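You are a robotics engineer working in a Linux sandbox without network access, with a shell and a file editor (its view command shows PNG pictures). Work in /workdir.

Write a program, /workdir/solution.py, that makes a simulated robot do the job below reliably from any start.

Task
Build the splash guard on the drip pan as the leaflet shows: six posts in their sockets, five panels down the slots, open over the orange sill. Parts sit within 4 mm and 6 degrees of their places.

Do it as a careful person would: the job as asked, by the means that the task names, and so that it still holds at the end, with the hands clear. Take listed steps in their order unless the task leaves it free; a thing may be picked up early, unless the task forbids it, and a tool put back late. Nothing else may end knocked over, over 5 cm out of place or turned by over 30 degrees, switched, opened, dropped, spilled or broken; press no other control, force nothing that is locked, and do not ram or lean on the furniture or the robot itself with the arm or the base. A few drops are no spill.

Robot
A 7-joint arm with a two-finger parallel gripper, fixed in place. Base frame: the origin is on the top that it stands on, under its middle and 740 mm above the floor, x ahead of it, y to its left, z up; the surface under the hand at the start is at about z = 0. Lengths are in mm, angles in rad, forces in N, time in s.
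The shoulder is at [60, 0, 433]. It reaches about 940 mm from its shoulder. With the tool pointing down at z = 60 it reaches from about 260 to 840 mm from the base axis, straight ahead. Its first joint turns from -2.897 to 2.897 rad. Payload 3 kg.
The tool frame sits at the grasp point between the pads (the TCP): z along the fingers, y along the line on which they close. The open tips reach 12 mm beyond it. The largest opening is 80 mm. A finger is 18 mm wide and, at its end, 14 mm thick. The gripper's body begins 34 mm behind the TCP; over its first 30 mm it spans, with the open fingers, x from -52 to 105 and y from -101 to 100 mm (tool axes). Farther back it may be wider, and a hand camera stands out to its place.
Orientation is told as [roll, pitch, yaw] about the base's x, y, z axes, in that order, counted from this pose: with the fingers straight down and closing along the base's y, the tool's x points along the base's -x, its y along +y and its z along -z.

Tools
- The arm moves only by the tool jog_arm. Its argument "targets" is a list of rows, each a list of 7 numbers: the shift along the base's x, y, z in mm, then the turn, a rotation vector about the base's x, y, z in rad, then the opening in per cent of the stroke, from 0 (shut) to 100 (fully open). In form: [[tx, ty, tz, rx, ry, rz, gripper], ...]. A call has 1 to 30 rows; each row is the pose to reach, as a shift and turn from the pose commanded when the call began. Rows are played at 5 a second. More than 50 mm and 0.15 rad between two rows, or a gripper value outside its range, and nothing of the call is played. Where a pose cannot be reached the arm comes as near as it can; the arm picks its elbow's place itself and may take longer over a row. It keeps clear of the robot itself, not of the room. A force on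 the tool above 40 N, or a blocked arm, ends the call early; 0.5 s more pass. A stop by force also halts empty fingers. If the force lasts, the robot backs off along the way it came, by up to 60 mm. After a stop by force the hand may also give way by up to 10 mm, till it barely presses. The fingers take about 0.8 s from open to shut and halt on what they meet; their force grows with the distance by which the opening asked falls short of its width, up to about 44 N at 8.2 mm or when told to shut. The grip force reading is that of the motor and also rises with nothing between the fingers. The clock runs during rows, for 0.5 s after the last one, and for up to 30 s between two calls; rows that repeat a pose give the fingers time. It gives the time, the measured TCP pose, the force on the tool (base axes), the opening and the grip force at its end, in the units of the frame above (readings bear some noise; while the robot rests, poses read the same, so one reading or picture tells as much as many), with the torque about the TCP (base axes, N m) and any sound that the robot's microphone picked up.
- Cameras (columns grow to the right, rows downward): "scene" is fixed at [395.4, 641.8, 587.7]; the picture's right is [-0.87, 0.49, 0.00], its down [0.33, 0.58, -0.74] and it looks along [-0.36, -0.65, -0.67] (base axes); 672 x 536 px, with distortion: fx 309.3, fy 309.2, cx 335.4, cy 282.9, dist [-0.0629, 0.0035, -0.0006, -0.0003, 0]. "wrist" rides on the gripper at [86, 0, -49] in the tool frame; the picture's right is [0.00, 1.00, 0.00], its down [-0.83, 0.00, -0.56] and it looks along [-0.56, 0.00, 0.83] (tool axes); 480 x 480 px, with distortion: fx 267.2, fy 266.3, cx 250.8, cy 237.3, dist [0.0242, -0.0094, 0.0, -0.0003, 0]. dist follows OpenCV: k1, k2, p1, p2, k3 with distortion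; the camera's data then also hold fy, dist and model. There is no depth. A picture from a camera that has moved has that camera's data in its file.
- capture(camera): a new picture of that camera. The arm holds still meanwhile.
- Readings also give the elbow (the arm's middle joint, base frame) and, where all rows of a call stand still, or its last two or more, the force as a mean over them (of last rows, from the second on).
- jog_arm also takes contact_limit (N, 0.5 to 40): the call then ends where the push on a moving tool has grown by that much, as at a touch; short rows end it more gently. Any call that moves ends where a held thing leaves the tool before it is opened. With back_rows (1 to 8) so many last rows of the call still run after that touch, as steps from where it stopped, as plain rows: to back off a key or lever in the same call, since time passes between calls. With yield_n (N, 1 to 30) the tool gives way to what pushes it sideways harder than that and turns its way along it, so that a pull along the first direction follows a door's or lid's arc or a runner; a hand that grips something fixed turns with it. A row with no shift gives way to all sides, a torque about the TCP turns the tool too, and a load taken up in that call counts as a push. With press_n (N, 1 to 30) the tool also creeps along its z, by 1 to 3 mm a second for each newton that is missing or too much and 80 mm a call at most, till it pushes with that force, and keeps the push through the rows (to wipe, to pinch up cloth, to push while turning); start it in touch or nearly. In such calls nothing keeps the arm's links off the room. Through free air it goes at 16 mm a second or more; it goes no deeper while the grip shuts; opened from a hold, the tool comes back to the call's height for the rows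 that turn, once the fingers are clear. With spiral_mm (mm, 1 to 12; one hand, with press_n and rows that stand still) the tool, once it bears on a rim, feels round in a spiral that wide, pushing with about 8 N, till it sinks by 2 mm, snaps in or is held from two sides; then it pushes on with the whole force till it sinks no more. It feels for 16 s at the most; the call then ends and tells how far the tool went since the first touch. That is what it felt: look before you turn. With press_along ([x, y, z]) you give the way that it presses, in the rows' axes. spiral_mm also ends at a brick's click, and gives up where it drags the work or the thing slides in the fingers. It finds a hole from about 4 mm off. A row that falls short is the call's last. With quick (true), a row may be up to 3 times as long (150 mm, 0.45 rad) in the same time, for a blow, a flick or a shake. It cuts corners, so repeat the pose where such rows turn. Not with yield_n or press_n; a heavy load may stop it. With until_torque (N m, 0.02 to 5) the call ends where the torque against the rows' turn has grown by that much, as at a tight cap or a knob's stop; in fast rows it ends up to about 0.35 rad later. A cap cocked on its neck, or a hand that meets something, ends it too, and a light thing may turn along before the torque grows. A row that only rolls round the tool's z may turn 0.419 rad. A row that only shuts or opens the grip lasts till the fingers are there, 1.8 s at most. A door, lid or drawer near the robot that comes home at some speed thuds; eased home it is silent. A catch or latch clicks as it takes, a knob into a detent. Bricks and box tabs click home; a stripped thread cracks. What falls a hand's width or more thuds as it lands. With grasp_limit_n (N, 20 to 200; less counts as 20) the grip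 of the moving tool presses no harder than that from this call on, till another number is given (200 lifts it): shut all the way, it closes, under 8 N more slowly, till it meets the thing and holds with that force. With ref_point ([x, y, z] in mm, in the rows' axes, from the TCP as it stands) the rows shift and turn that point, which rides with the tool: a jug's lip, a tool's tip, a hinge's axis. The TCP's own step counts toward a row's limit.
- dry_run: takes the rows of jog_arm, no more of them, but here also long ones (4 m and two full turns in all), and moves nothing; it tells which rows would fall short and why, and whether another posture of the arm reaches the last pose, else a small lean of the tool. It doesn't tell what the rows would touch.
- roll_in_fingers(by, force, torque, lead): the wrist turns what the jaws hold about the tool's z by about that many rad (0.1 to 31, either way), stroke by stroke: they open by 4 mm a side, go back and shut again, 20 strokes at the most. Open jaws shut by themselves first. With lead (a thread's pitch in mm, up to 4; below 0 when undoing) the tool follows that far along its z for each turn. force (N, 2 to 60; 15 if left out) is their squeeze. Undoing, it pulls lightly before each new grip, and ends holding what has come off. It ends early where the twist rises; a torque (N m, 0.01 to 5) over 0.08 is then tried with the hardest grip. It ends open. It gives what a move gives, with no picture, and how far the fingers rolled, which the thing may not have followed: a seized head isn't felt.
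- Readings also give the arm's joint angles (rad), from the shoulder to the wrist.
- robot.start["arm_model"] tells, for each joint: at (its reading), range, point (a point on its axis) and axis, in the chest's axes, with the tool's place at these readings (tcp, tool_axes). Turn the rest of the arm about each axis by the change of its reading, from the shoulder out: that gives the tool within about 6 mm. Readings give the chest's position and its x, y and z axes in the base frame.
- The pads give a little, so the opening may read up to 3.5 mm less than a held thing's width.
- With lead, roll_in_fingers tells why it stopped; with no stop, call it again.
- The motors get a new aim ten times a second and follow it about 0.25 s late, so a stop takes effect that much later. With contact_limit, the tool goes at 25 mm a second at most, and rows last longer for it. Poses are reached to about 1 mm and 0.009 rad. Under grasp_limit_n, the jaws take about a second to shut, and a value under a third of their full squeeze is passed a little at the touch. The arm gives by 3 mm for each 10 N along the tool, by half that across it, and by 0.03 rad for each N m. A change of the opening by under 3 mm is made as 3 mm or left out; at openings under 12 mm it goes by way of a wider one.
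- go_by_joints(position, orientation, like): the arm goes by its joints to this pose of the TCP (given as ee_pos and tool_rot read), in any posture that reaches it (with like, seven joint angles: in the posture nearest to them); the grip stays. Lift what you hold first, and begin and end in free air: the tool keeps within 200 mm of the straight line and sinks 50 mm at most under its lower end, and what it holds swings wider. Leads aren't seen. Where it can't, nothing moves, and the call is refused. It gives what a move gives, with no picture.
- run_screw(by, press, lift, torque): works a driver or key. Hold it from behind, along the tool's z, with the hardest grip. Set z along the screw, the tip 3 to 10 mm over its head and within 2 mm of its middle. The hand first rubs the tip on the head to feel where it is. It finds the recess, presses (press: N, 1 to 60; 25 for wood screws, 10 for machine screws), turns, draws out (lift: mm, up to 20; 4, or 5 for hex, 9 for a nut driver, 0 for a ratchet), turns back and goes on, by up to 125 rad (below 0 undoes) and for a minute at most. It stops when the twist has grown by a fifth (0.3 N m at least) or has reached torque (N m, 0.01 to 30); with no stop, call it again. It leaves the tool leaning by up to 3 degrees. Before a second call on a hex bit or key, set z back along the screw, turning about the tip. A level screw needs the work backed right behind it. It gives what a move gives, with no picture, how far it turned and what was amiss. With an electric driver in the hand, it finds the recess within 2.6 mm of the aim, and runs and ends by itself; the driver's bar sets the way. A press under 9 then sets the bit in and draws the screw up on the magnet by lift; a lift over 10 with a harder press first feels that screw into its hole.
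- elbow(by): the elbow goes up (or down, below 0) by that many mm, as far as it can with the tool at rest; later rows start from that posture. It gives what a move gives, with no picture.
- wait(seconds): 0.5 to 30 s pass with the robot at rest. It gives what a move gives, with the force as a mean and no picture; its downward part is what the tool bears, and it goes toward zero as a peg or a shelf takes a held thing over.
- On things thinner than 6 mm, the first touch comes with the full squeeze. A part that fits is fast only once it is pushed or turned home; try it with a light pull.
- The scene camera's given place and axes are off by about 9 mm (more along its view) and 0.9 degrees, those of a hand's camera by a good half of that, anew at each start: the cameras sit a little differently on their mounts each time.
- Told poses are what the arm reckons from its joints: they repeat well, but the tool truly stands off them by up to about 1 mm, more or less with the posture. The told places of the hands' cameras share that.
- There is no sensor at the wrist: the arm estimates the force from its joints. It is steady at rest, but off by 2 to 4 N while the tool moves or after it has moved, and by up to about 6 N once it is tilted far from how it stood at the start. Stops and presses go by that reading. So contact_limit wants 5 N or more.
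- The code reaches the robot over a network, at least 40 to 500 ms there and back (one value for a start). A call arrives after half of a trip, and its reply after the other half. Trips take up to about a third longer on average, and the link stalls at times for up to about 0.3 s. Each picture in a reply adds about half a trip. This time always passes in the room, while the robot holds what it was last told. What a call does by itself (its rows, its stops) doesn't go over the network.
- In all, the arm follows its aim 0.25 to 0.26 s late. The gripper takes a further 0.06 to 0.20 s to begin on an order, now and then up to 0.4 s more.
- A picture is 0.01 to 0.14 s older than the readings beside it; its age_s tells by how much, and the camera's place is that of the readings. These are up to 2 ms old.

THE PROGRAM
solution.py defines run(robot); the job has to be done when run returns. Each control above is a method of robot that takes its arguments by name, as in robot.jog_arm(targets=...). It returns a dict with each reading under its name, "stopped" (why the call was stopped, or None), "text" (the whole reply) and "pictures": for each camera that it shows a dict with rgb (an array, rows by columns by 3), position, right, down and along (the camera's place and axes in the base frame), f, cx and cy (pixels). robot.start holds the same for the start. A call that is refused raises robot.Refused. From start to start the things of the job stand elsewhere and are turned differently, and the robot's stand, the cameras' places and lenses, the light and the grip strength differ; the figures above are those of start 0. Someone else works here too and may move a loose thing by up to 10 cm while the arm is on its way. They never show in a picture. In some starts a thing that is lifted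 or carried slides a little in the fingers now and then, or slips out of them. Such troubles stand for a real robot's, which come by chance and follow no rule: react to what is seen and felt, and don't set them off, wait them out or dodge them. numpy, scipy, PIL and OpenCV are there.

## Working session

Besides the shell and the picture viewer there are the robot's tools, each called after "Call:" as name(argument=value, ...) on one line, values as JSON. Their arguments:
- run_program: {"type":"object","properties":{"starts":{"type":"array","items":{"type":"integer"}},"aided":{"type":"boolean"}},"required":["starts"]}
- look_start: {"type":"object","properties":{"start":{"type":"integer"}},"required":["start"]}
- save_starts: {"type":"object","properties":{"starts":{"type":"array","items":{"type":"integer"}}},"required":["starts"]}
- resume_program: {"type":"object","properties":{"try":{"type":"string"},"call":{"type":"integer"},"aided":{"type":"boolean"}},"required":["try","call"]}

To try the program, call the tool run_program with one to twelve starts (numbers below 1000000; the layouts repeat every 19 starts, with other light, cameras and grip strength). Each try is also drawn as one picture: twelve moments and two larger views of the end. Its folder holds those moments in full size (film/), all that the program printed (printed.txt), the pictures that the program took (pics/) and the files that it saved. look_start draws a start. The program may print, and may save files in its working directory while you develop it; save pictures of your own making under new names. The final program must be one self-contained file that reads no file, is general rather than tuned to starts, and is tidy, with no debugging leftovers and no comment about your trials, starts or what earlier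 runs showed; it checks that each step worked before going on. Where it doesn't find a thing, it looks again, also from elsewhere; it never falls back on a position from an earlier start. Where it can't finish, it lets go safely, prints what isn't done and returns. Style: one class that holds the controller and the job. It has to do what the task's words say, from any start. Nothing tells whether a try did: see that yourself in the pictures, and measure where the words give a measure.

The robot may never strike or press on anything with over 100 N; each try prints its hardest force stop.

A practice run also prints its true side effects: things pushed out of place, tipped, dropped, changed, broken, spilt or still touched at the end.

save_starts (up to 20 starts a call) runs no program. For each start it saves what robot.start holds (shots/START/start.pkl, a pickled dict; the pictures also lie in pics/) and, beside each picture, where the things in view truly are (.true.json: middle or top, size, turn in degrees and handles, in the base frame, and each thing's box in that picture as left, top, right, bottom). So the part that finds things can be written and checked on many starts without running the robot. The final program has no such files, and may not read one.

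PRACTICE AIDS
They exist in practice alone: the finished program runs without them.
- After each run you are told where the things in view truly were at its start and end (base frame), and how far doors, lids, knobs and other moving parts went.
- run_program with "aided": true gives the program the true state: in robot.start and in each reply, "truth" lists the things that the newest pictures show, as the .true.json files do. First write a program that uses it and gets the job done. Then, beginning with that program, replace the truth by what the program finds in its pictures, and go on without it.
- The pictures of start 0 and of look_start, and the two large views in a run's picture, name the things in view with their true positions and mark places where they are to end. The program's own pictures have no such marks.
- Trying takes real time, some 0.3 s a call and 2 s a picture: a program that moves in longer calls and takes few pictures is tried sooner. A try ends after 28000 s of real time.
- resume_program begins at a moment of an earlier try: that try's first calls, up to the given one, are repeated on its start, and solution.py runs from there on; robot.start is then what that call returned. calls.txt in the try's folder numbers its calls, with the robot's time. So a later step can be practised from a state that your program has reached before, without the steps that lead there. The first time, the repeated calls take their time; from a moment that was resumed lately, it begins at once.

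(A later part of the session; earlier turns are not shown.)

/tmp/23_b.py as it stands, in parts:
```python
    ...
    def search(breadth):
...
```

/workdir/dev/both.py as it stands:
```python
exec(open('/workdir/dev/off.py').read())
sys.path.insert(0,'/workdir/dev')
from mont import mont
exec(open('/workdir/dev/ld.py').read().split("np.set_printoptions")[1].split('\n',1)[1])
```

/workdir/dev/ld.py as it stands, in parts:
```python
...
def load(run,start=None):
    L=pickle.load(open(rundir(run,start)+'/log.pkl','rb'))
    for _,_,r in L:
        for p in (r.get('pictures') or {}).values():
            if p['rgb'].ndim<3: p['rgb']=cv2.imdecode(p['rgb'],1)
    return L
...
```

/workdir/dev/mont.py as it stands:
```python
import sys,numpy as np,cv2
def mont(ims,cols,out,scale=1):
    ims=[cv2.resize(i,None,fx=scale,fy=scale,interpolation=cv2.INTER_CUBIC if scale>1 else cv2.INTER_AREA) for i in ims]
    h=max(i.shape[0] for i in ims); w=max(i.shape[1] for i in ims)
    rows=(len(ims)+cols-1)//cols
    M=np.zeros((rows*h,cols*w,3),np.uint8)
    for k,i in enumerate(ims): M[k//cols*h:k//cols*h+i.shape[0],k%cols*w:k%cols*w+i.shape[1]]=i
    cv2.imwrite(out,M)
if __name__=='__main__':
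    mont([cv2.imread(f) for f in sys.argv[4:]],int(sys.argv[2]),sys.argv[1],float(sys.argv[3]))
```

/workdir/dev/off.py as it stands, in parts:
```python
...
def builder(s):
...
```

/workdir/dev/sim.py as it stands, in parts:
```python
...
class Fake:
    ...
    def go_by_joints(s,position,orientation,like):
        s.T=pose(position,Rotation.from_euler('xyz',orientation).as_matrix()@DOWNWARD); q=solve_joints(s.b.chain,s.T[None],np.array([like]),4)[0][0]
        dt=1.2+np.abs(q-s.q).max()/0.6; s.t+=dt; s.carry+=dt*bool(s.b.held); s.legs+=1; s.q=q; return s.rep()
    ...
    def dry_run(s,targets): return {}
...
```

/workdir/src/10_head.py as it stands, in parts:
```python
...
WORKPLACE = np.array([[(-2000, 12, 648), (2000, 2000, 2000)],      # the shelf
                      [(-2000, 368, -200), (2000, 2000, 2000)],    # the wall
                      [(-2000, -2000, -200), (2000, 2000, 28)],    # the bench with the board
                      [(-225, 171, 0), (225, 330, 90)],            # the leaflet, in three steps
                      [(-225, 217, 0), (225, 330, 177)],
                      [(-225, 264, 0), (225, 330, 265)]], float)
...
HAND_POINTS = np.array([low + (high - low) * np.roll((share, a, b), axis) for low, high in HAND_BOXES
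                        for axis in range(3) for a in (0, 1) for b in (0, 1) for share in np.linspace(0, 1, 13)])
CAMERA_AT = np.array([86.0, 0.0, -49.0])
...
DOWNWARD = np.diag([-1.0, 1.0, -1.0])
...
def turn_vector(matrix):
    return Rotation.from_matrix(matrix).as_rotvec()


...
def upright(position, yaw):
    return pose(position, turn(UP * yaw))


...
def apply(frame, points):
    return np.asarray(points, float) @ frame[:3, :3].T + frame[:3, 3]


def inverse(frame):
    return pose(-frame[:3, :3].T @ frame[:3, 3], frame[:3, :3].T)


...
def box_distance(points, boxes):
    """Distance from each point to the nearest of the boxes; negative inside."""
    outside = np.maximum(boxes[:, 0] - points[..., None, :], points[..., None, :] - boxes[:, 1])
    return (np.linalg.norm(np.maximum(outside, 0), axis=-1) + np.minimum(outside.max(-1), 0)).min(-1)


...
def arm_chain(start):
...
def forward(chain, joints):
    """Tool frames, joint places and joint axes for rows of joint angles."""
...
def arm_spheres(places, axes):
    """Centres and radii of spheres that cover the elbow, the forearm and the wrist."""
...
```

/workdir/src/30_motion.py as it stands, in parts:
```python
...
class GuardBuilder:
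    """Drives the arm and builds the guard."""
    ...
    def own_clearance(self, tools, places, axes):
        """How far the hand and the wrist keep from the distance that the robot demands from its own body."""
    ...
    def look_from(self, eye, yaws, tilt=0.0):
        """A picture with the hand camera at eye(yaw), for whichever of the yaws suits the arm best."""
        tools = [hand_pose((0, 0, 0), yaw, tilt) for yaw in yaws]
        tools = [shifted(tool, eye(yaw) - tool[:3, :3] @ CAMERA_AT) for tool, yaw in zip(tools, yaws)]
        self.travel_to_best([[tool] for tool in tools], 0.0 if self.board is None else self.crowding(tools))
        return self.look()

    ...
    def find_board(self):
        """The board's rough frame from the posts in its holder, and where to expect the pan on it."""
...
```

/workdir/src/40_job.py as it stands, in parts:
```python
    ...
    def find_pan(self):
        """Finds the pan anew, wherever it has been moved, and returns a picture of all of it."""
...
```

```bash
cd /workdir && cat > /tmp/a.py <<'E'
exec(open('/workdir/dev/both.py').read())
L=load(46,59)
b,_,_=builder(2)
T={}
for _,_,r in L:
    for x in r.get('truth') or []: T[x['name']]=x
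for k,v in T.items(): print(k,v.get('centre'),v.get('size'),v.get('yaw'))
B=T['splash guard kit board']; b.board=upright(np.r_[B['centre'][:2],0],np.radians(B['yaw']))
b.chain=arm_chain(L[0][2]) if 'arm_model' in L[0][2] else b.chain
print(b.board)
q0=np.array(L[105][2]['joint angles']); q1=np.array(L[106][1]['like']); qs=np.array(L[106][2]['joint angles'])
Q=np.vstack([q0+s*(q1-q0) for s in np.linspace(0,1,11)]+[qs])
tools,pl,ax=forward(b.chain,Q)
c,r=arm_spheres(pl,ax)
d=box_distance(apply(inverse(b.board),c),WORKPLACE[:2])-r
print(d.round(0))
for t in tools: 
    hp=apply(inverse(b.board)@t,HAND_POINTS); print(t[:3,3].round(0),apply(inverse(b.board),t[:3,3]).round(0),box_distance(hp,WORKPLACE[:2]).min().round(0))
E
python3 /tmp/a.py; ls runs/046_start59 runs/046_start59/film
```

```text
hexagonal drip pan [362.0, -56.0, 27.0] [302.0, 264.0, 38.0] -58.0
slotted corner post [497.0, -52.0, 66.0] [24.0, 24.0, 102.0] -118.0
guard panel [465.0, -112.0, 72.0] [125.0, 3.0, 80.0] -118.0
splash guard kit board [387.0, -58.0, 14.0] [880.0, 320.0, 28.0] -135.0
splash guard leaflet [577.0, -247.0, 133.0] [420.0, 193.0, 265.0] -135.0
rumpled yellow t-shirt [735.0, 372.0, 36.0] None None
[[ -0.71   0.71   0.   387.  ]
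 [ -0.71  -0.71   0.   -58.  ]
 [  0.     0.     1.     0.  ]
 [  0.     0.     0.     1.  ]]
[[394. 456. 457. 423. 369. 309. 233. 143.  61.  36.]
 [390. 455. 452. 423. 370. 312. 237. 146.  63.  34.]
 [383. 453. 446. 420. 369. 312. 239. 150.  65.  33.]
 [375. 449. 439. 416. 367. 312. 241. 153.  67.  35.]
 [366. 444. 431. 410. 362. 309. 240. 155.  70.  37.]
 [355. 438. 422. 402. 356. 306. 239. 156.  73.  40.]
 [344. 430. 411. 392. 349. 300. 236. 156.  75.  43.]
 [331. 422. 400. 381. 340. 294. 232. 155.  77.  46.]
 [318. 412. 388. 369. 330. 287. 227. 153.  79.  49.]
 [304. 401. 375. 356. 319. 279. 222. 150.  80.  50.]
 [290. 390. 362. 343. 308. 270. 216. 147.  80.  51.]
 [360. 425. 432. 391. 338. 280. 205. 112.  15. -20.]]
[ -63. -388.  360.] [551. -85. 360.] 13.0
[ -86. -390.  378.] [569. -99. 378.] 4.0
[-107. -391.  396.] [ 585. -114.  396.] 14.0
[-127. -390.  413.] [ 599. -129.  413.] 23.0
[-146. -388.  430.] [ 611. -143.  430.] 32.0
[-164. -386.  447.] [ 621. -157.  447.] 31.0
[-180. -383.  462.] [ 631. -171.  462.] 30.0
[-194. -380.  477.] [ 639. -183.  477.] 28.0
[-208. -377.  491.] [ 646. -195.  491.] 27.0
[-220. -374.  504.] [ 653. -206.  504.] 26.0
[-231. -371.  515.] [ 659. -216.  515.] 25.0
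[ -86. -427.  484.] [595. -74. 484.] -22.0
runs/046_start59:
calls.txt
film
film.png
log.pkl
notes.pkl
pics
printed.txt
solution.py

runs/046_start59/film:
00_374s.png
01_394s.png
02_439s.png
03_466s.png
04_501s.png
05_557s.png
06_615s.png
07_683s.png
08_739s.png
09_783s.png
10_901s.png
11_943s.png
```

View /workdir/runs/046_start59/film.png

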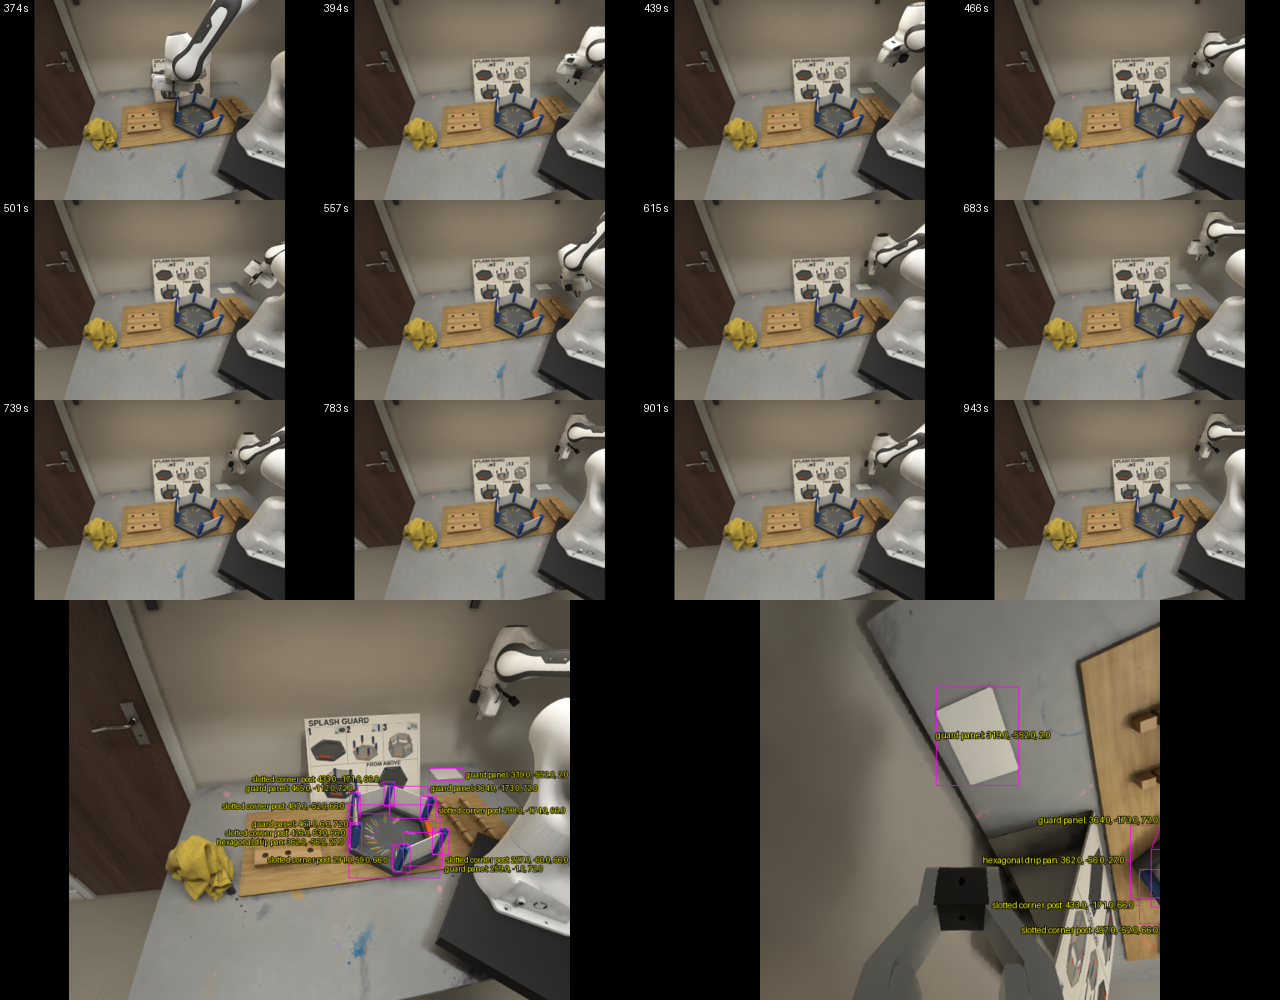

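```bash
cd /workdir && cat >> /tmp/a.py <<'E'
print('board-frame wrist(j5), j6, j7, flange-130, cam')
for k in range(len(Q)):
    print(apply(inverse(b.board),np.vstack([pl[k,4],pl[k,5],pl[k,6],c[k,-1],apply(tools[k],CAMERA_AT)])).round(0).tolist())
E
python3 /tmp/a.py | tail -13
```

```text
board-frame wrist(j5), j6, j7, flange-130, cam
[[472.0, -142.0, 562.0], [472.0, -142.0, 562.0], [522.0, -71.0, 454.0], [483.0, -53.0, 577.0], [613.0, -42.0, 425.0]]
[[475.0, -150.0, 576.0], [475.0, -150.0, 576.0], [534.0, -83.0, 470.0], [489.0, -62.0, 590.0], [630.0, -65.0, 448.0]]
[[478.0, -158.0, 589.0], [478.0, -158.0, 589.0], [546.0, -95.0, 485.0], [495.0, -69.0, 602.0], [644.0, -87.0, 470.0]]
[[479.0, -164.0, 601.0], [479.0, -164.0, 601.0], [555.0, -106.0, 500.0], [499.0, -76.0, 614.0], [655.0, -109.0, 492.0]]
[[481.0, -169.0, 612.0], [481.0, -169.0, 612.0], [564.0, -117.0, 514.0], [503.0, -82.0, 624.0], [663.0, -130.0, 513.0]]
[[482.0, -174.0, 622.0], [482.0, -174.0, 622.0], [571.0, -127.0, 528.0], [507.0, -87.0, 633.0], [668.0, -150.0, 533.0]]
[[483.0, -177.0, 632.0], [483.0, -177.0, 632.0], [578.0, -136.0, 540.0], [510.0, -91.0, 641.0], [672.0, -169.0, 552.0]]
[[484.0, -180.0, 641.0], [484.0, -180.0, 641.0], [584.0, -145.0, 552.0], [514.0, -94.0, 648.0], [674.0, -186.0, 570.0]]
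[[486.0, -182.0, 648.0], [486.0, -182.0, 648.0], [590.0, -152.0, 562.0], [517.0, -97.0, 654.0], [674.0, -201.0, 586.0]]
[[488.0, -183.0, 655.0], [488.0, -183.0, 655.0], [595.0, -159.0, 571.0], [521.0, -98.0, 659.0], [673.0, -215.0, 600.0]]
[[490.0, -183.0, 660.0], [490.0, -183.0, 660.0], [601.0, -165.0, 579.0], [526.0, -99.0, 662.0], [672.0, -227.0, 613.0]]
[[453.0, -118.0, 653.0], [453.0, -118.0, 653.0], [537.0, -54.0, 563.0], [461.0, -28.0, 666.0], [636.0, -57.0, 573.0]]
```

```bash
cd /workdir && head -3 runs/046_start59/calls.txt; sed -n 103,108p runs/046_start59/calls.txt; cat > solution.py <<'E'
import numpy as np
E
cat src/10_head.py >> solution.py; cat >> solution.py <<'E'
def run(robot):
    print(robot.start['joint angles'], robot.start.keys())
    import pickle
    q0=np.array(robot.start['joint angles']); q1=np.array([-1.37,-0.57,-0.56,2.49,-1.28,1.16,-1.38])
    chain=arm_chain({**robot.start,**EXTRA})
    for s in np.linspace(0.1,1,10):
        q=q0+s*(q1-q0); t=forward(chain,q[None])[0][0]
        r=robot.go_by_joints(position=t[:3,3].tolist(),orientation=Rotation.from_matrix(t[:3,:3]@DOWNWARD).as_euler('xyz').tolist(),like=q.tolist())
        print(round(s,1),np.round(np.array(r['joint angles'])-q,2),r['time'],r['stopped'],[l for l in r['text'].split('\n') if 'lean' in l])
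        if r['stopped']: return
    for q in (q0,q1):
        t=forward(chain,q[None])[0][0]
        r=robot.go_by_joints(position=t[:3,3].tolist(),orientation=Rotation.from_matrix(t[:3,:3]@DOWNWARD).as_euler('xyz').tolist(),like=q.tolist())
        print(np.round(np.array(r['joint angles'])-q,2),r['time'],r['stopped'],[l for l in r['text'].split('\n') if 'lean' in l])
        if r['stopped']: return
E
python3 - <<'E'
exec(open('/workdir/dev/ld.py').read())
L=load(46,59)
print(L[0][2].keys())
open('/workdir/solution.py','a').write(f"\nEXTRA={ {'arm_model':L[0][2]['arm_model']}!r}\n")
E
```

```text
1 2.8 s go_by_joints
2 5.3 s go_by_joints
3 6.6 s go_by_joints
103 148.4 s dry_run
104 149.8 s jog_arm
105 149.9 s capture
106 152.1 s jog_arm
107 154.3 s jog_arm
108 155.7 s jog_arm
dict_keys(['stopped', 'text', 'time', 'ee_pos', 'tool_rot', 'wrist_force', 'ft_torque', 'gripper_width', 'grip_force', 'joint angles', 'elbow', 'chest position', 'chest axes', 'taken', 'truth', 'pictures', 'arm_model'])
```

```bash
cd /workdir && grep -n -e '635.8' -e '637.4' runs/046_start59/calls.txt
```

```text
336:336 635.8 s go_by_joints
337:337 637.4 s go_by_joints
```

Call:
resume_program(try="046_start59", call=336, aided=true)

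```text
start 59: the program crashed; ended at 633 s after 1 calls; force stops 1, the hardest at 40 N; side effects: none; picture: runs/047_start59/film.png
truly, at the start (base frame, mm): hexagonal drip pan middle [361.0, -56.0, 27.0], turned -59.0 degrees; slotted corner post middle [614.0, 239.0, 60.0], turned -135.0 degrees; slotted corner post middle [568.0, 193.0, 60.0], turned -110.0 degrees; slotted corner post middle [522.0, 147.0, 60.0], turned -85.0 degrees; slotted corner post middle [677.0, 175.0, 60.0], turned -60.0 degrees; slotted corner post middle [631.0, 129.0, 60.0], turned -35.0 degrees; slotted corner post middle [585.0, 83.0, 60.0], turned -10.0 degrees; guard panel middle [105.0, -199.0, 48.0], turned -135.0 degrees; guard panel middle [139.0, -233.0, 48.0], turned -135.0 degrees; guard panel middle [172.0, -267.0, 48.0], turned -135.0 degrees; guard panel middle [206.0, -301.0, 48.0], turned -135.0 degrees; guard panel middle [240.0, -335.0, 48.0], turned -135.0 degrees; rumpled yellow t-shirt middle [735.0, 372.0, 36.0], its own corners (two of the hem, then the upper outer ends) [[792.0, 428.0, 2.0], [748.0, 369.0, 2.0], [637.0, 404.0, 1.0], [833.0, 352.0, 1.0]], the middle of its top edge [668.0, 323.0, 5.0], 19% lying open
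truly, at the end (base frame, mm): hexagonal drip pan middle [362.0, -56.0, 27.0], turned -58.0 degrees; slotted corner post middle [227.0, -60.0, 66.0], turned 62.0 degrees; slotted corner post middle [298.0, -174.0, 66.0], turned 2.0 degrees; slotted corner post middle [433.0, -171.0, 66.0], turned -178.0 degrees; slotted corner post middle [291.0, 59.0, 66.0], turned -118.0 degrees; slotted corner post middle [426.0, 63.0, 66.0], turned -59.0 degrees; slotted corner post middle [497.0, -52.0, 66.0], turned -118.0 degrees; guard panel middle [316.0, -554.0, 2.0], turned -136.0 degrees; guard panel middle [461.0, 6.0, 72.0], turned -58.0 degrees; guard panel middle [259.0, -1.0, 72.0], turned 62.0 degrees; guard panel middle [364.0, -173.0, 72.0], turned 1.0 degrees; guard panel middle [465.0, -112.0, 72.0], turned -118.0 degrees
[-0.651, -0.859, -1.082, 2.656, -1.187, 1.197, -2.175] dict_keys(['stopped', 'text', 'time', 'ee_pos', 'tool_rot', 'wrist_force', 'ft_torque', 'gripper_width', 'grip_force', 'joint angles', 'elbow', 'chest position', 'chest axes', 'stops so far', 'truth', 'pictures', 'arm_model'])
Traceback (most recent call last):
  File "solution.py", line 227, in run
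    r=robot.go_by_joints(position=t[:3,3].tolist(),orientation=Rotation.from_matrix(t[:3,:3]@DOWNWARD).as_euler('xyz').tolist(),like=q.tolist())
Refused: it found no way there; nothing moved
```

```bash
cd /workdir && grep -c REFUSED runs/046_start59/printed.txt; grep -B1 -A1 REFUSED runs/046_start59/printed.txt | cut -c1-200 | head -30; for r in runs/035_* runs/027_*; do echo $r $(grep -c REFUSED $r/printed.txt) $(grep -c ' go_ ' $r/printed.txt); done
cat src/10_head.py > solution.py; cat >> solution.py <<'E'
def run(robot):
    q0=np.array(robot.start['joint angles']); q1=np.array([-1.37,-0.57,-0.56,2.49,-1.28,1.16,-1.38])
    chain=arm_chain(robot.start); t0=forward(chain,q0[None])[0][0]
    def go(q):
        t=forward(chain,q[None])[0][0]
        try: r=robot.go_by_joints(position=t[:3,3].tolist(),orientation=Rotation.from_matrix(t[:3,:3]@DOWNWARD).as_euler('xyz').tolist(),like=q.tolist())
        except robot.Refused as e: print('  refused',e); return False
        print('  ',np.round(np.array(r['joint angles'])-q,2),r['time'],r['stopped'],[l for l in r['text'].split('\n') if 'lean' in l]); return True
    for s in (0.02,0.05,0.1,0.2,0.4,0.7,1):
        t=forward(chain,(q0+s*(q1-q0))[None])[0][0]
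        print(s,robot.dry_run(targets=[np.r_[t[:3,3]-t0[:3,3],turn_vector(t[:3,:3]@t0[:3,:3].T),0].tolist()])['text'])
    for s in (0,0.02,0.05,0.1,0.15,0.2,0.3,0.4):
        print(s)
        if go(q0+s*(q1-q0)): go(q0)
E
```

```text
69
survey_rack@8 [[299.8, -99.8]]
  #REFUSED go_by_joints [-0.4  -0.5  -1.39  2.95 -1.08  0.57 -1.55] it found no way there; nothing moved
  #REFUSED go_by_joints [-0.25 -0.73 -1.33  2.92 -1.1   0.81 -2.14] it found no way there; nothing moved
  #9 go_ t=392.9 p=[168.7, -289.9, 251.5] F=[0.1, -0.9, -0.6] w=30.0 q=[-0.18, -0.84, -1.29, 2.91, -1.1, 0.93, -2.44] dq=0.00 
  #REFUSED go_by_joints [-0.25 -0.73 -1.33  2.92 -1.1   0.81 -2.14] it found no way there; nothing moved
  #REFUSED go_by_joints [-0.26 -0.51 -1.4   2.95 -1.09  0.58 -1.41] it found no way there; nothing moved
  #REFUSED go_by_joints [-0.22 -0.68 -1.35  2.93 -1.1   0.75 -1.92] it found no way there; nothing moved
  #10 go_ t=394.3 p=[159.5, -290.3, 238.6] F=[0.9, 0.0, -0.3] w=30.0 q=[-0.21, -0.74, -1.31, 2.92, -1.09, 0.83, -2.18] dq=0.02 
  #REFUSED go_by_joints [-0.22 -0.68 -1.35  2.93 -1.1   0.75 -1.92] it found no way there; nothing moved
  #REFUSED go_by_joints [-0.34 -0.51 -1.4   2.95 -1.08  0.57 -1.48] it found no way there; nothing moved
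  #REFUSED go_by_joints [-0.27 -0.62 -1.35  2.93 -1.09  0.7  -1.83] it found no way there; nothing moved
  #REFUSED go_by_joints [-0.24 -0.68 -1.33  2.93 -1.09  0.76 -2.01] it found no way there; nothing moved
  #REFUSED go_by_joints [-0.21 -0.52 -1.41  2.94 -1.1   0.58 -1.35] it found no way there; nothing moved
  #REFUSED go_by_joints [-0.21 -0.63 -1.36  2.93 -1.1   0.7  -1.77] it found no way there; nothing moved
  #REFUSED go_by_joints [-0.21 -0.69 -1.33  2.93 -1.09  0.77 -1.97] it found no way there; nothing moved
  #11 go_ t=397.7 p=[104.9, -313.7, 274.4] F=[-3.0, 1.0, -1.4] w=30.0 q=[-0.95, -0.44, -0.57, 2.92, -0.34, 0.7, -0.85] dq=0.01 
--
  #107 jog t=638.2 p=[-85.6, -426.3, 483.7] F=[-0.7, -0.1, -2.0] w=0.0 q=[-0.83, -0.74, -0.75, 2.52, -1.21, 1.22, -1.83] 
  #REFUSED go_by_joints [-0.78 -1.27 -0.3   2.8  -0.32  1.13 -0.94] it found no way there; nothing moved
  #REFUSED go_by_joints [-0.81 -1.01 -0.52  2.66 -0.77  1.17 -1.39] it found no way there; nothing moved
  #REFUSED go_by_joints [-0.82 -0.87 -0.64  2.59 -0.99  1.2  -1.61] it found no way there; nothing moved
  #REFUSED go_by_joints [-1.16 -1.31 -0.13  2.86  0.07  0.9  -0.19] it found no way there; nothing moved
  #REFUSED go_by_joints [-1.   -1.03 -0.44  2.69 -0.57  1.06 -1.01] it found no way there; nothing moved
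  #REFUSED go_by_joints [-0.91 -0.88 -0.6   2.61 -0.89  1.14 -1.42] it found no way there; nothing moved
  #REFUSED go_by_joints [-0.85 -1.33 -0.42  2.52 -0.53  1.61 -1.19] it found no way there; nothing moved
  #REFUSED go_by_joints [-0.84 -1.03 -0.59  2.52 -0.87  1.42 -1.51] it found no way there; nothing moved
  #REFUSED go_by_joints [-0.84 -0.89 -0.67  2.52 -1.04  1.32 -1.67] it found no way there; nothing moved
  #REFUSED go_by_joints [-0.94 -1.03 -0.46  2.61 -0.81  1.18 -1.24] it found no way there; nothing moved
  #REFUSED go_by_joints [-0.89 -0.89 -0.61  2.57 -1.01  1.2  -1.53] it found no way there; nothing moved
  #REFUSED go_by_joints [-0.86 -0.81 -0.68  2.55 -1.11  1.21 -1.68] it found no way there; nothing moved
runs/035_start33 4 68
runs/035_start43 3 58
runs/035_start44 34 137
runs/035_start59 1 65
runs/027_start34 0 52
runs/027_start35 0 42
runs/027_start36 0 50
runs/027_start37 0 44
runs/027_start46 0 41
runs/027_start48 1 48
runs/027_start50 3 49
runs/027_start90 0 53
```

Call:
resume_program(try="046_start59", call=336, aided=true)

```text
start 59: the program ran to its end; ended at 638 s after 17 calls; force stops 0; side effects: none; picture: runs/048_start59/film.png
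truly, at the start (base frame, mm): hexagonal drip pan middle [361.0, -56.0, 27.0], turned -59.0 degrees; slotted corner post middle [614.0, 239.0, 60.0], turned -135.0 degrees; slotted corner post middle [568.0, 193.0, 60.0], turned -110.0 degrees; slotted corner post middle [522.0, 147.0, 60.0], turned -85.0 degrees; slotted corner post middle [677.0, 175.0, 60.0], turned -60.0 degrees; slotted corner post middle [631.0, 129.0, 60.0], turned -35.0 degrees; slotted corner post middle [585.0, 83.0, 60.0], turned -10.0 degrees; guard panel middle [105.0, -199.0, 48.0], turned -135.0 degrees; guard panel middle [139.0, -233.0, 48.0], turned -135.0 degrees; guard panel middle [172.0, -267.0, 48.0], turned -135.0 degrees; guard panel middle [206.0, -301.0, 48.0], turned -135.0 degrees; guard panel middle [240.0, -335.0, 48.0], turned -135.0 degrees; rumpled yellow t-shirt middle [735.0, 372.0, 36.0], its own corners (two of the hem, then the upper outer ends) [[792.0, 428.0, 2.0], [748.0, 369.0, 2.0], [637.0, 404.0, 1.0], [833.0, 352.0, 1.0]], the middle of its top edge [668.0, 323.0, 5.0], 19% lying open
truly, at the end (base frame, mm): hexagonal drip pan middle [362.0, -56.0, 27.0], turned -58.0 degrees; slotted corner post middle [227.0, -60.0, 66.0], turned 62.0 degrees; slotted corner post middle [298.0, -174.0, 66.0], turned 2.0 degrees; slotted corner post middle [433.0, -171.0, 66.0], turned -178.0 degrees; slotted corner post middle [291.0, 59.0, 66.0], turned -118.0 degrees; slotted corner post middle [426.0, 63.0, 66.0], turned -59.0 degrees; slotted corner post middle [497.0, -52.0, 66.0], turned -118.0 degrees; guard panel middle [316.0, -554.0, 2.0], turned -136.0 degrees; guard panel middle [461.0, 6.0, 72.0], turned -58.0 degrees; guard panel middle [259.0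, -1.0, 72.0], turned 62.0 degrees; guard panel middle [364.0, -173.0, 72.0], turned 1.0 degrees; guard panel middle [465.0, -112.0, 72.0], turned -118.0 degrees
0.02 every row is in reach
0.05 every row is in reach
0.1 every row is in reach
0.2 every row is in reach
0.4 every row is in reach
0.7 every row is in reach
1 every row is in reach
0
   [ 0.01 -0.01 -0.01 -0.   -0.01  0.01  0.  ] 634.4 None []
   [ 0.01 -0.01 -0.01 -0.   -0.01  0.01  0.  ] 635.2 None []
0.02
   [-0.01  0.01  0.    0.    0.01 -0.01 -0.01] 636.0 None []
   [ 0.01 -0.01 -0.   -0.   -0.01  0.01  0.  ] 636.9 None []
0.05
  refused it found no way there; nothing moved
0.1
  refused it found no way there; nothing moved
0.15
  refused it found no way there; nothing moved
0.2
  refused it found no way there; nothing moved
0.3
  refused it found no way there; nothing moved
0.4
  refused it found no way there; nothing moved
```

```bash
cd /workdir && cat > dev/t_ref.py <<'E'
exec(open('/workdir/dev/both.py').read())
import re
B={}
acc=[];ref=[]
for d in sorted(glob.glob('/workdir/runs/0[1-9]*_start*')):
    if not os.path.exists(d+'/printed.txt'): continue
    s=int(d.split('start')[1])%19
    if s not in B: B[s]=builder(s)[0]
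    b=B[s]; A=[];R=[]; last=None; w=0
    for l in open(d+'/printed.txt'):
        m=re.search(r' w=([\d.]+) q=(\[.*?\])',l)
        if m:
            q=eval(m[2]); w=float(m[1])
            if ' go_ ' in l and 'blocked' not in l and 'force' not in l: A.append(q+[w])
            last=q
        m=re.search(r'REFUSED go_by_joints \[(.*?)\]',l)
        if m and last and len(m[1].split())==7: R.append([float(x) for x in m[1].split()]+[w,np.abs(np.array([float(x) for x in m[1].split()])-last).max()])
    for X,out in ((A,acc),(R,ref)):
        if not X: continue
        X=np.array(X); t,p,a=forward(b.chain,X[:,:7]); c,r=arm_spheres(p,a)
        room=box_distance(apply(inverse(b.board),c),WORKPLACE[:2])-r
        own=b.own_clearance(t,p,a)
        for k in range(len(X)): out.append((d[-12:],X[k],room[k],own[k],t[k,:3,3]))
print(len(acc),len(ref))
A=np.array([x[2] for x in acc]); print('accepted min room per sphere',np.sort(A,0)[:8].round(0))
for d,x,room,own,p in ref:
    if own>25 and x[8]<0.4: print(d,x,room.min().round(0),room.argmin(),own.round(0),p.round(0))
E
python3 dev/t_ref.py | head -90
```

```text
4568 1075
accepted min room per sphere [[ 26.  41.  96.   7.  -0.  14.  12.  12.  12.  19.]
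 [ 33.  44.  97.   8.   6.  14.  12.  16.  16.  19.]
 [ 33.  48. 100.  15.   6.  14.  13.  16.  18.  20.]
 [ 41.  50. 104.  18.  13.  14.  13.  16.  19.  20.]
 [ 44.  51. 105.  19.  13.  14.  13.  16.  19.  20.]
 [ 44.  51. 106.  19.  13.  15.  14.  17.  20.  20.]
 [ 44.  52. 106.  19.  13.  15.  14.  17.  23.  20.]
 [ 54.  52. 106.  20.  14.  15.  14.  17.  23.  21.]]
/027_start50 [-0.47 -0.73  1.14  2.42  0.78  0.85 -1.66 22.1   0.33] 219.0 8 219.0 [431. 333. 439.]
/027_start50 [-0.47 -0.73  1.14  2.42  0.78  0.85 -1.66 22.1   0.15] 219.0 8 219.0 [431. 333. 439.]
/030_start36 [ 0.31 -1.02 -1.2   2.98 -1.11  1.09 -0.91  0.    0.33] 63.0 7 32.0 [ 291. -162.  269.]
/030_start36 [ 0.47 -0.68 -1.33  2.97 -1.16  0.72 -2.25  0.    0.23] 61.0 7 77.0 [ 315. -147.  224.]
/030_start36 [ 0.49 -0.72 -1.33  2.97 -1.19  0.75 -2.48  0.    0.23] 61.0 7 77.0 [ 320. -142.  228.]
/030_start36 [ 0.4  -0.7  -1.22  2.97 -1.08  0.74 -2.38  0.    0.12] 52.0 7 77.0 [ 322. -149.  243.]
/030_start36 [ 0.8  -0.55 -1.58  2.98 -1.04  0.79 -2.79  0.    0.35] 44.0 5 80.0 [266. -98. 170.]
/030_start36 [ 0.86 -0.45 -1.58  2.98 -0.87  0.8  -2.85  0.    0.18] 36.0 5 79.0 [248. -92. 166.]
/030_start36 [-0.63 -0.87  1.1   2.99  1.    0.95 -3.6   0.    0.32] 137.0 9 50.0 [339.  60. 270.]
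/030_start36 [-0.63 -0.87  1.1   2.99  1.    0.95 -3.6   0.    0.23] 137.0 9 50.0 [339.  60. 270.]
/030_start36 [ 2.33  1.18 -1.89  2.99  1.2   1.24 -3.27  0.    0.26] 129.0 9 50.0 [332.  39. 270.]
/030_start36 [ 2.33  1.18 -1.89  2.99  1.2   1.24 -3.27  0.    0.29] 129.0 9 50.0 [332.  39. 270.]
/030_start36 [ 0.67 -1.27 -1.7   2.92 -1.63  1.25 -2.18  0.    0.22] 131.0 7 91.0 [ 315. -137.  184.]
/030_start36 [ 0.67 -1.27 -1.7   2.92 -1.63  1.25 -2.18  0.    0.1 ] 131.0 7 91.0 [ 315. -137.  184.]
/030_start36 [ 0.62 -1.24 -1.7   2.93 -1.62  1.22 -1.69  0.    0.39] 131.0 7 88.0 [ 305. -145.  183.]
/030_start36 [ 0.62 -1.23 -1.67  2.88 -1.58  1.23 -1.89  0.    0.19] 120.0 7 105.0 [ 310. -171.  189.]
/030_start36 [ 0.62 -1.23 -1.66  2.85 -1.56  1.24 -1.98  0.    0.1 ] 115.0 7 115.0 [ 312. -185.  192.]
/030_start36 [ 0.69 -0.95 -1.64  2.88 -1.46  0.97 -2.39  0.    0.31] 81.0 4 105.0 [ 319. -161.  191.]
/030_start36 [ 0.66 -1.09 -1.65  2.85 -1.5   1.1  -2.23  0.    0.15] 101.0 7 115.0 [ 319. -178.  193.]
/030_start36 [ 0.6  -1.22 -1.66  2.85 -1.56  1.23 -1.86  0.    0.22] 114.0 7 115.0 [ 308. -191.  192.]
/030_start36 [ 0.64 -1.26 -1.67  2.85 -1.57  1.26 -2.35  0.    0.27] 118.0 7 115.0 [ 316. -178.  191.]
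/030_start36 [ 0.59 -1.21 -1.66  2.86 -1.56  1.22 -1.74  0.    0.34] 115.0 7 112.0 [ 306. -189.  191.]
/030_start36 [ 0.68 -0.91 -1.64  2.88 -1.43  0.93 -2.16  0.    0.32] 79.0 4 106.0 [ 316. -163.  190.]
/030_start36 [ 0.65 -1.07 -1.64  2.85 -1.49  1.08 -2.12  0.    0.16] 98.0 7 115.0 [ 319. -181.  196.]
/030_start36 [ 0.65 -0.89 -1.63  2.88 -1.42  0.91 -1.92  0.    0.34] 81.0 6 106.0 [ 313. -171.  192.]
/030_start36 [ 0.63 -1.06 -1.64  2.85 -1.48  1.08 -2.    0.    0.17] 98.0 7 115.0 [ 313. -186.  195.]
/030_start36 [ 0.66 -1.27 -1.68  2.87 -1.6   1.26 -2.37  0.    0.29] 122.0 7 108.0 [ 319. -164.  188.]
/030_start36 [ 0.64 -1.25 -1.67  2.85 -1.57  1.25 -2.23  0.    0.15] 118.0 7 115.0 [ 316. -179.  190.]
/030_start36 [ 0.62 -1.07 -1.64  2.86 -1.49  1.08 -1.88  0.    0.2 ] 100.0 7 112.0 [ 312. -183.  195.]
/030_start36 [ 0.84 -0.5  -1.6   2.94 -1.03  0.73 -2.8   0.    0.34] 34.0 5 94.0 [ 284. -116.  172.]
/030_start36 [ 0.88 -0.41 -1.6   2.94 -0.86  0.74 -2.84  0.    0.17] 29.0 5 96.0 [ 269. -113.  168.]
/030_start36 [ 0.84 -0.5  -1.6   2.95 -1.02  0.73 -2.67  0.    0.35] 35.0 5 91.0 [ 281. -111.  171.]
/030_start36 [ 0.89 -0.4  -1.6   2.95 -0.84  0.74 -2.66  0.    0.17] 30.0 5 92.0 [ 264. -108.  167.]
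/030_start36 [ 2.55  1.2  -1.88  2.99  1.21  1.25  1.66  0.    0.27] 167.0 9 49.0 [317.  98. 270.]
/030_start36 [ 2.49  1.06 -1.77  2.94  1.04  1.18  1.34  0.    0.31] 192.0 9 39.0 [305.  86. 244.]
/030_start36 [ 0.67 -1.28 -1.7   2.92 -1.63  1.26 -2.18  0.    0.22] 131.0 7 91.0 [ 315. -137.  184.]
/030_start36 [ 0.67 -1.28 -1.7   2.92 -1.63  1.26 -2.18  0.    0.11] 131.0 7 91.0 [ 315. -137.  184.]
/030_start36 [ 0.62 -1.24 -1.69  2.93 -1.62  1.22 -1.7   0.    0.38] 129.0 7 88.0 [ 307. -146.  185.]
/030_start36 [ 0.62 -1.23 -1.67  2.87 -1.57  1.23 -1.89  0.    0.19] 119.0 7 108.0 [ 311. -175.  190.]
/030_start36 [ 0.62 -1.23 -1.66  2.84 -1.55  1.24 -1.98  0.    0.1 ] 114.0 7 118.0 [ 313. -189.  192.]
/030_start36 [ 0.69 -0.95 -1.63  2.87 -1.45  0.97 -2.39  0.    0.31] 80.0 4 109.0 [ 322. -165.  194.]
/030_start36 [ 0.66 -1.09 -1.64  2.84 -1.49  1.11 -2.23  0.    0.15] 98.0 7 119.0 [ 320. -183.  196.]
/030_start36 [ 0.61 -1.22 -1.65  2.85 -1.55  1.23 -1.86  0.    0.22] 112.0 7 115.0 [ 312. -188.  195.]
/030_start36 [ 0.64 -1.25 -1.66  2.85 -1.56  1.26 -2.35  0.    0.27] 115.0 7 115.0 [ 316. -179.  192.]
/030_start36 [ 0.59 -1.21 -1.65  2.86 -1.55  1.22 -1.74  0.    0.34] 113.0 7 112.0 [ 307. -188.  194.]
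/030_start36 [ 0.68 -0.91 -1.63  2.87 -1.42  0.93 -2.16  0.    0.32] 78.0 4 109.0 [ 320. -167.  194.]
/030_start36 [ 0.65 -1.06 -1.64  2.84 -1.48  1.09 -2.12  0.    0.16] 96.0 7 119.0 [ 316. -187.  195.]
/030_start36 [ 0.65 -0.89 -1.62  2.88 -1.41  0.91 -1.93  0.    0.34] 80.0 6 106.0 [ 315. -170.  194.]
/030_start36 [ 0.64 -1.06 -1.63  2.85 -1.47  1.08 -2.    0.    0.17] 95.0 7 115.0 [ 317. -183.  197.]
/030_start36 [ 0.66 -1.26 -1.67  2.87 -1.59  1.27 -2.37  0.    0.29] 120.0 7 108.0 [ 317. -166.  189.]
/030_start36 [ 0.64 -1.24 -1.66  2.84 -1.56  1.26 -2.22  0.    0.14] 114.0 7 118.0 [ 315. -185.  192.]
/030_start36 [ 0.62 -1.06 -1.63  2.85 -1.48  1.09 -1.88  0.    0.2 ] 96.0 7 115.0 [ 311. -190.  196.]
/030_start36 [ 0.84 -0.5  -1.6   2.94 -1.03  0.73 -2.8   0.    0.34] 34.0 5 94.0 [ 284. -116.  172.]
/030_start36 [ 0.88 -0.41 -1.6   2.94 -0.86  0.75 -2.85  0.    0.17] 29.0 5 95.0 [ 267. -114.  168.]
/030_start36 [ 0.85 -0.49 -1.61  2.95 -1.01  0.73 -2.68  0.    0.35] 34.0 5 92.0 [ 278. -111.  169.]
/030_start36 [ 0.9  -0.4  -1.61  2.95 -0.84  0.75 -2.67  0.    0.18] 29.0 5 91.0 [ 261. -107.  166.]
/030_start36 [ 0.74 -1.05 -1.72  2.83 -1.54  1.03 -0.93  0.    0.26] 90.0 4 110.0 [ 328. -171.  178.]
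/030_start36 [ 0.79 -0.8  -1.66  2.83 -1.35  0.83 -0.94  0.    0.25] 45.0 4 106.0 [ 337. -164.  190.]
/030_start36 [ 0.77 -0.92 -1.69  2.83 -1.44  0.92 -1.06  0.    0.13] 62.0 4 110.0 [ 333. -166.  185.]
/030_start36 [ 0.84 -0.5  -1.61  2.94 -1.03  0.72 -2.8   0.    0.34] 34.0 5 95.0 [ 285. -116.  171.]
/030_start36 [ 0.89 -0.41 -1.61  2.94 -0.86  0.73 -2.85  0.    0.17] 28.0 5 97.0 [ 271. -112.  167.]
/030_start36 [ 0.85 -0.5  -1.61  2.95 -1.02  0.72 -2.67  0.    0.35] 35.0 5 92.0 [ 282. -109.  170.]
/030_start36 [ 0.89 -0.4  -1.61  2.95 -0.85  0.73 -2.66  0.    0.18] 30.0 5 94.0 [ 265. -109.  166.]
/030_start36 [-0.63 -0.87  1.1   2.99  1.    0.95 -3.6   0.    0.32] 137.0 9 50.0 [339.  60. 270.]
/030_start36 [-0.63 -0.87  1.1   2.99  1.    0.95 -3.6   0.    0.22] 137.0 9 50.0 [339.  60. 270.]
/030_start36 [ 2.33  1.18 -1.89  2.99  1.2   1.24 -3.27  0.    0.38] 129.0 9 50.0 [332.  39. 270.]
/030_start36 [ 2.33  1.18 -1.89  2.99  1.2   1.24 -3.27  0.    0.19] 129.0 9 50.0 [332.  39. 270.]
/030_start36 [ 2.33  1.18 -1.89  2.99  1.2   1.24 -3.27  0.    0.31] 129.0 9 50.0 [332.  39. 270.]
/030_start36 [ 0.71 -1.1  -1.71  2.82 -1.54  1.08  0.35  0.    0.26] 103.0 4 125.0 [ 327. -180.  181.]
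/030_start36 [ 0.84 -0.49 -1.61  2.94 -1.03  0.72 -2.79  0.    0.34] 34.0 5 95.0 [ 283. -118.  170.]
/030_start36 [ 0.88 -0.4  -1.6   2.94 -0.86  0.74 -2.84  0.    0.17] 29.0 5 96.0 [ 267. -115.  168.]
/030_start36 [ 2.55  1.2  -1.88  2.99  1.21  1.25  1.66  0.    0.27] 167.0 9 49.0 [317.  98. 270.]
/030_start36 [ 0.7  -1.28 -1.72  2.92 -1.65  1.25 -2.16  0.    0.23] 135.0 7 91.0 [ 318. -129.  180.]
/030_start36 [ 0.7  -1.28 -1.72  2.92 -1.65  1.25 -2.16  0.    0.12] 135.0 7 91.0 [ 318. -129.  180.]
/030_start36 [ 0.65 -1.24 -1.71  2.93 -1.64  1.22 -1.68  0.    0.39] 132.0 7 88.0 [ 309. -139.  180.]
/030_start36 [ 0.64 -1.27 -1.69  2.87 -1.61  1.26 -1.87  0.    0.2 ] 125.0 7 108.0 [ 315. -170.  186.]
/030_start36 [ 0.64 -1.28 -1.68  2.84 -1.59  1.28 -1.97  0.    0.1 ] 121.0 7 118.0 [ 316. -184.  188.]
/030_start36 [ 0.68 -1.3  -1.69  2.86 -1.62  1.29 -2.35  0.    0.28] 126.0 7 111.0 [ 323. -164.  186.]
/030_start36 [ 0.66 -1.3  -1.68  2.83 -1.6   1.29 -2.21  0.    0.14] 122.0 7 121.0 [ 323. -183.  189.]
/030_start36 [ 0.63 -1.27 -1.67  2.84 -1.59  1.27 -1.85  0.    0.22] 119.0 7 118.0 [ 316. -188.  191.]
/030_start36 [ 0.66 -1.3  -1.68  2.84 -1.6   1.3  -2.33  0.    0.26] 122.0 7 118.0 [ 321. -179.  188.]Traceback (most recent call last):
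  File "/workdir/dev/t_ref.py", line 27, in <module>
    if own>25 and x[8]<0.4: print(d,x,room.min().round(0),room.argmin(),own.round(0),p.round(0))
                            ~~~~~^^^^^^^^^^^^^^^^^^^^^^^^^^^^^^^^^^^^^^^^^^^^^^^^^^^^^^^^^^^^^^^
BrokenPipeError: [Errno 32] Broken pipe
```

```bash
cd /workdir && python3 - <<'E'
import pickle,glob
for s in (2,12,50,59,0,4,14):
    try: print(s,pickle.load(open(f'shots/{s}/start.pkl','rb'))['pictures']['scene']['position'])
    except Exception as e: print(s,e)
E
cat src/10_head.py > solution.py; cat >> solution.py <<'E'
def run(robot):
    q0=np.array(robot.start['joint angles']); q1=np.array([-1.37,-0.57,-0.56,2.49,-1.28,1.16,-1.38])
    chain=arm_chain(robot.start); t0=forward(chain,q0[None])[0][0]
    def go(q):
        t=forward(chain,q[None])[0][0]
        try: r=robot.go_by_joints(position=t[:3,3].tolist(),orientation=Rotation.from_matrix(t[:3,:3]@DOWNWARD).as_euler('xyz').tolist(),like=q.tolist())
        except robot.Refused as e: return 'REF'
        return f"{np.abs(np.array(r['joint angles'])-q).max():.2f}{'!' if r['stopped'] or 'lean' in r['text'] else ''}"
    for j in range(7):
        out=[]
        for d in (-0.1,0.1):
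            q=q0.copy(); q[j]+=d
            a=go(q); out.append(a)
            if a!='REF': out.append('('+go(q0)+')')
        print(j+1,out)
E
```

```text
2 [398.2 490.7 587.7]
12 [400.8 490.6 747.6]
50 [402.8 495.9 744.6]
59 [225.6 492.3 587.8]
0 [395.4 641.8 587.7]
4 [397.4 640.5 748.2]
14 [398.6 491.3 747. ]
```

Call:
resume_program(try="046_start59", call=336, aided=true)

```text
start 59: the program ran to its end; ended at 656 s after 26 calls; force stops 0; side effects: none; picture: runs/049_start59/film.png
truly, at the start (base frame, mm): hexagonal drip pan middle [361.0, -56.0, 27.0], turned -59.0 degrees; slotted corner post middle [614.0, 239.0, 60.0], turned -135.0 degrees; slotted corner post middle [568.0, 193.0, 60.0], turned -110.0 degrees; slotted corner post middle [522.0, 147.0, 60.0], turned -85.0 degrees; slotted corner post middle [677.0, 175.0, 60.0], turned -60.0 degrees; slotted corner post middle [631.0, 129.0, 60.0], turned -35.0 degrees; slotted corner post middle [585.0, 83.0, 60.0], turned -10.0 degrees; guard panel middle [105.0, -199.0, 48.0], turned -135.0 degrees; guard panel middle [139.0, -233.0, 48.0], turned -135.0 degrees; guard panel middle [172.0, -267.0, 48.0], turned -135.0 degrees; guard panel middle [206.0, -301.0, 48.0], turned -135.0 degrees; guard panel middle [240.0, -335.0, 48.0], turned -135.0 degrees; rumpled yellow t-shirt middle [735.0, 372.0, 36.0], its own corners (two of the hem, then the upper outer ends) [[792.0, 428.0, 2.0], [748.0, 369.0, 2.0], [637.0, 404.0, 1.0], [833.0, 352.0, 1.0]], the middle of its top edge [668.0, 323.0, 5.0], 19% lying open
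truly, at the end (base frame, mm): hexagonal drip pan middle [362.0, -56.0, 27.0], turned -58.0 degrees; slotted corner post middle [227.0, -60.0, 66.0], turned 62.0 degrees; slotted corner post middle [298.0, -174.0, 66.0], turned 2.0 degrees; slotted corner post middle [433.0, -171.0, 66.0], turned -178.0 degrees; slotted corner post middle [291.0, 59.0, 66.0], turned -118.0 degrees; slotted corner post middle [426.0, 63.0, 66.0], turned -59.0 degrees; slotted corner post middle [497.0, -52.0, 66.0], turned -118.0 degrees; guard panel middle [316.0, -554.0, 2.0], turned -136.0 degrees; guard panel middle [461.0, 6.0, 72.0], turned -58.0 degrees; guard panel middle [259.0, -1.0, 72.0], turned 62.0 degrees; guard panel middle [364.0, -173.0, 72.0], turned 1.0 degrees; guard panel middle [465.0, -112.0, 72.0], turned -118.0 degrees
1 ['REF', '0.03', '(0.01)']
2 ['REF', '0.02', '(0.01)']
3 ['0.03', '(0.01)', '0.01', '(0.01)']
4 ['0.02', '(0.01)', '0.01', '(0.00)']
5 ['0.03', '(0.01)', '0.01', '(0.01)']
6 ['0.02', '(0.01)', '0.01', '(0.01)']
7 ['0.01', '(0.01)', '0.00', '(0.01)']
```

```bash
cd /workdir && cat src/*.py > solution.py && cat >> solution.py <<'E'

def run(robot):
    import pickle
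    b=GuardBuilder(robot); b.find_board(); b.find_pan(); out=[]
    for eye in ((330,-200,300),(300,200,300)):
      for yaw in np.radians([-170,-130,-90,90,130,170]):
        if np.sign(yaw)!=np.sign(eye[1]): continue
        for tilt in (-1.1,-0.9,-0.7):
            try:
                b.look_from(lambda y: np.array(eye,float), [yaw], tilt)
                p=robot.capture(camera='wrist')['pictures']['wrist']; out.append(p); print(eye,round(yaw,2),tilt,np.round(p['along'],2)); break
            except Setback as e: print(eye,yaw,tilt,e)
    pickle.dump(out,open('pano.pkl','wb'))
E
```

```text
(no output)
```

Call:
run_program(starts=[59], aided=true)

```text
start 59: the program ran to its end; ended at 25 s after 24 calls; force stops 0; side effects: none; picture: runs/050_start59/film.png
truly, at the start (base frame, mm): hexagonal drip pan middle [361.0, -56.0, 27.0], turned -59.0 degrees; slotted corner post middle [614.0, 239.0, 60.0], turned -135.0 degrees; slotted corner post middle [568.0, 193.0, 60.0], turned -110.0 degrees; slotted corner post middle [522.0, 147.0, 60.0], turned -85.0 degrees; slotted corner post middle [677.0, 175.0, 60.0], turned -60.0 degrees; slotted corner post middle [631.0, 129.0, 60.0], turned -35.0 degrees; slotted corner post middle [585.0, 83.0, 60.0], turned -10.0 degrees; guard panel middle [105.0, -199.0, 48.0], turned -135.0 degrees; guard panel middle [139.0, -233.0, 48.0], turned -135.0 degrees; guard panel middle [172.0, -267.0, 48.0], turned -135.0 degrees; guard panel middle [206.0, -301.0, 48.0], turned -135.0 degrees; guard panel middle [240.0, -335.0, 48.0], turned -135.0 degrees; rumpled yellow t-shirt middle [735.0, 372.0, 36.0], its own corners (two of the hem, then the upper outer ends) [[792.0, 428.0, 2.0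], [748.0, 369.0, 2.0], [637.0, 404.0, 1.0], [833.0, 352.0, 1.0]], the middle of its top edge [668.0, 323.0, 5.0], 19% lying open
truly, at the end (base frame, mm): hexagonal drip pan middle [361.0, -56.0, 27.0], turned -59.0 degrees; slotted corner post middle [614.0, 239.0, 60.0], turned -135.0 degrees; slotted corner post middle [568.0, 193.0, 60.0], turned -110.0 degrees; slotted corner post middle [522.0, 147.0, 60.0], turned -85.0 degrees; slotted corner post middle [677.0, 175.0, 60.0], turned -60.0 degrees; slotted corner post middle [631.0, 129.0, 60.0], turned -35.0 degrees; slotted corner post middle [585.0, 83.0, 60.0], turned -10.0 degrees; guard panel middle [105.0, -199.0, 48.0], turned -135.0 degrees; guard panel middle [139.0, -233.0, 48.0], turned -135.0 degrees; guard panel middle [172.0, -267.0, 48.0], turned -135.0 degrees; guard panel middle [206.0, -301.0, 48.0], turned -135.0 degrees; guard panel middle [240.0, -335.0, 48.0], turned -135.0 degrees
(330, -200, 300) -2.97 -1.1 [-0.98 -0.17  0.13]
(330, -200, 300) -2.27 -1.1 [-0.64 -0.76  0.13]
(330, -200, 300) -1.57 -1.1 [ 0.   -0.99  0.13]
(300, 200, 300) 1.57 -1.1 [0.   0.99 0.12]
(300, 200, 300) 2.27 -1.1 [-0.64  0.76  0.13]
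(300, 200, 300) 2.97 -1.1 [-0.98  0.17  0.12]
```

```bash
cd /workdir && python3 - <<'E'
import pickle,numpy as np,cv2
P=pickle.load(open('runs/050_start59/pano.pkl','rb'))
im=[p['rgb'][:,:,::-1] for p in P]
cv2.imwrite('/tmp/pano.png',np.vstack([np.hstack(im[:3]),np.hstack(im[3:])]))
E
```

```text
(no output)
```

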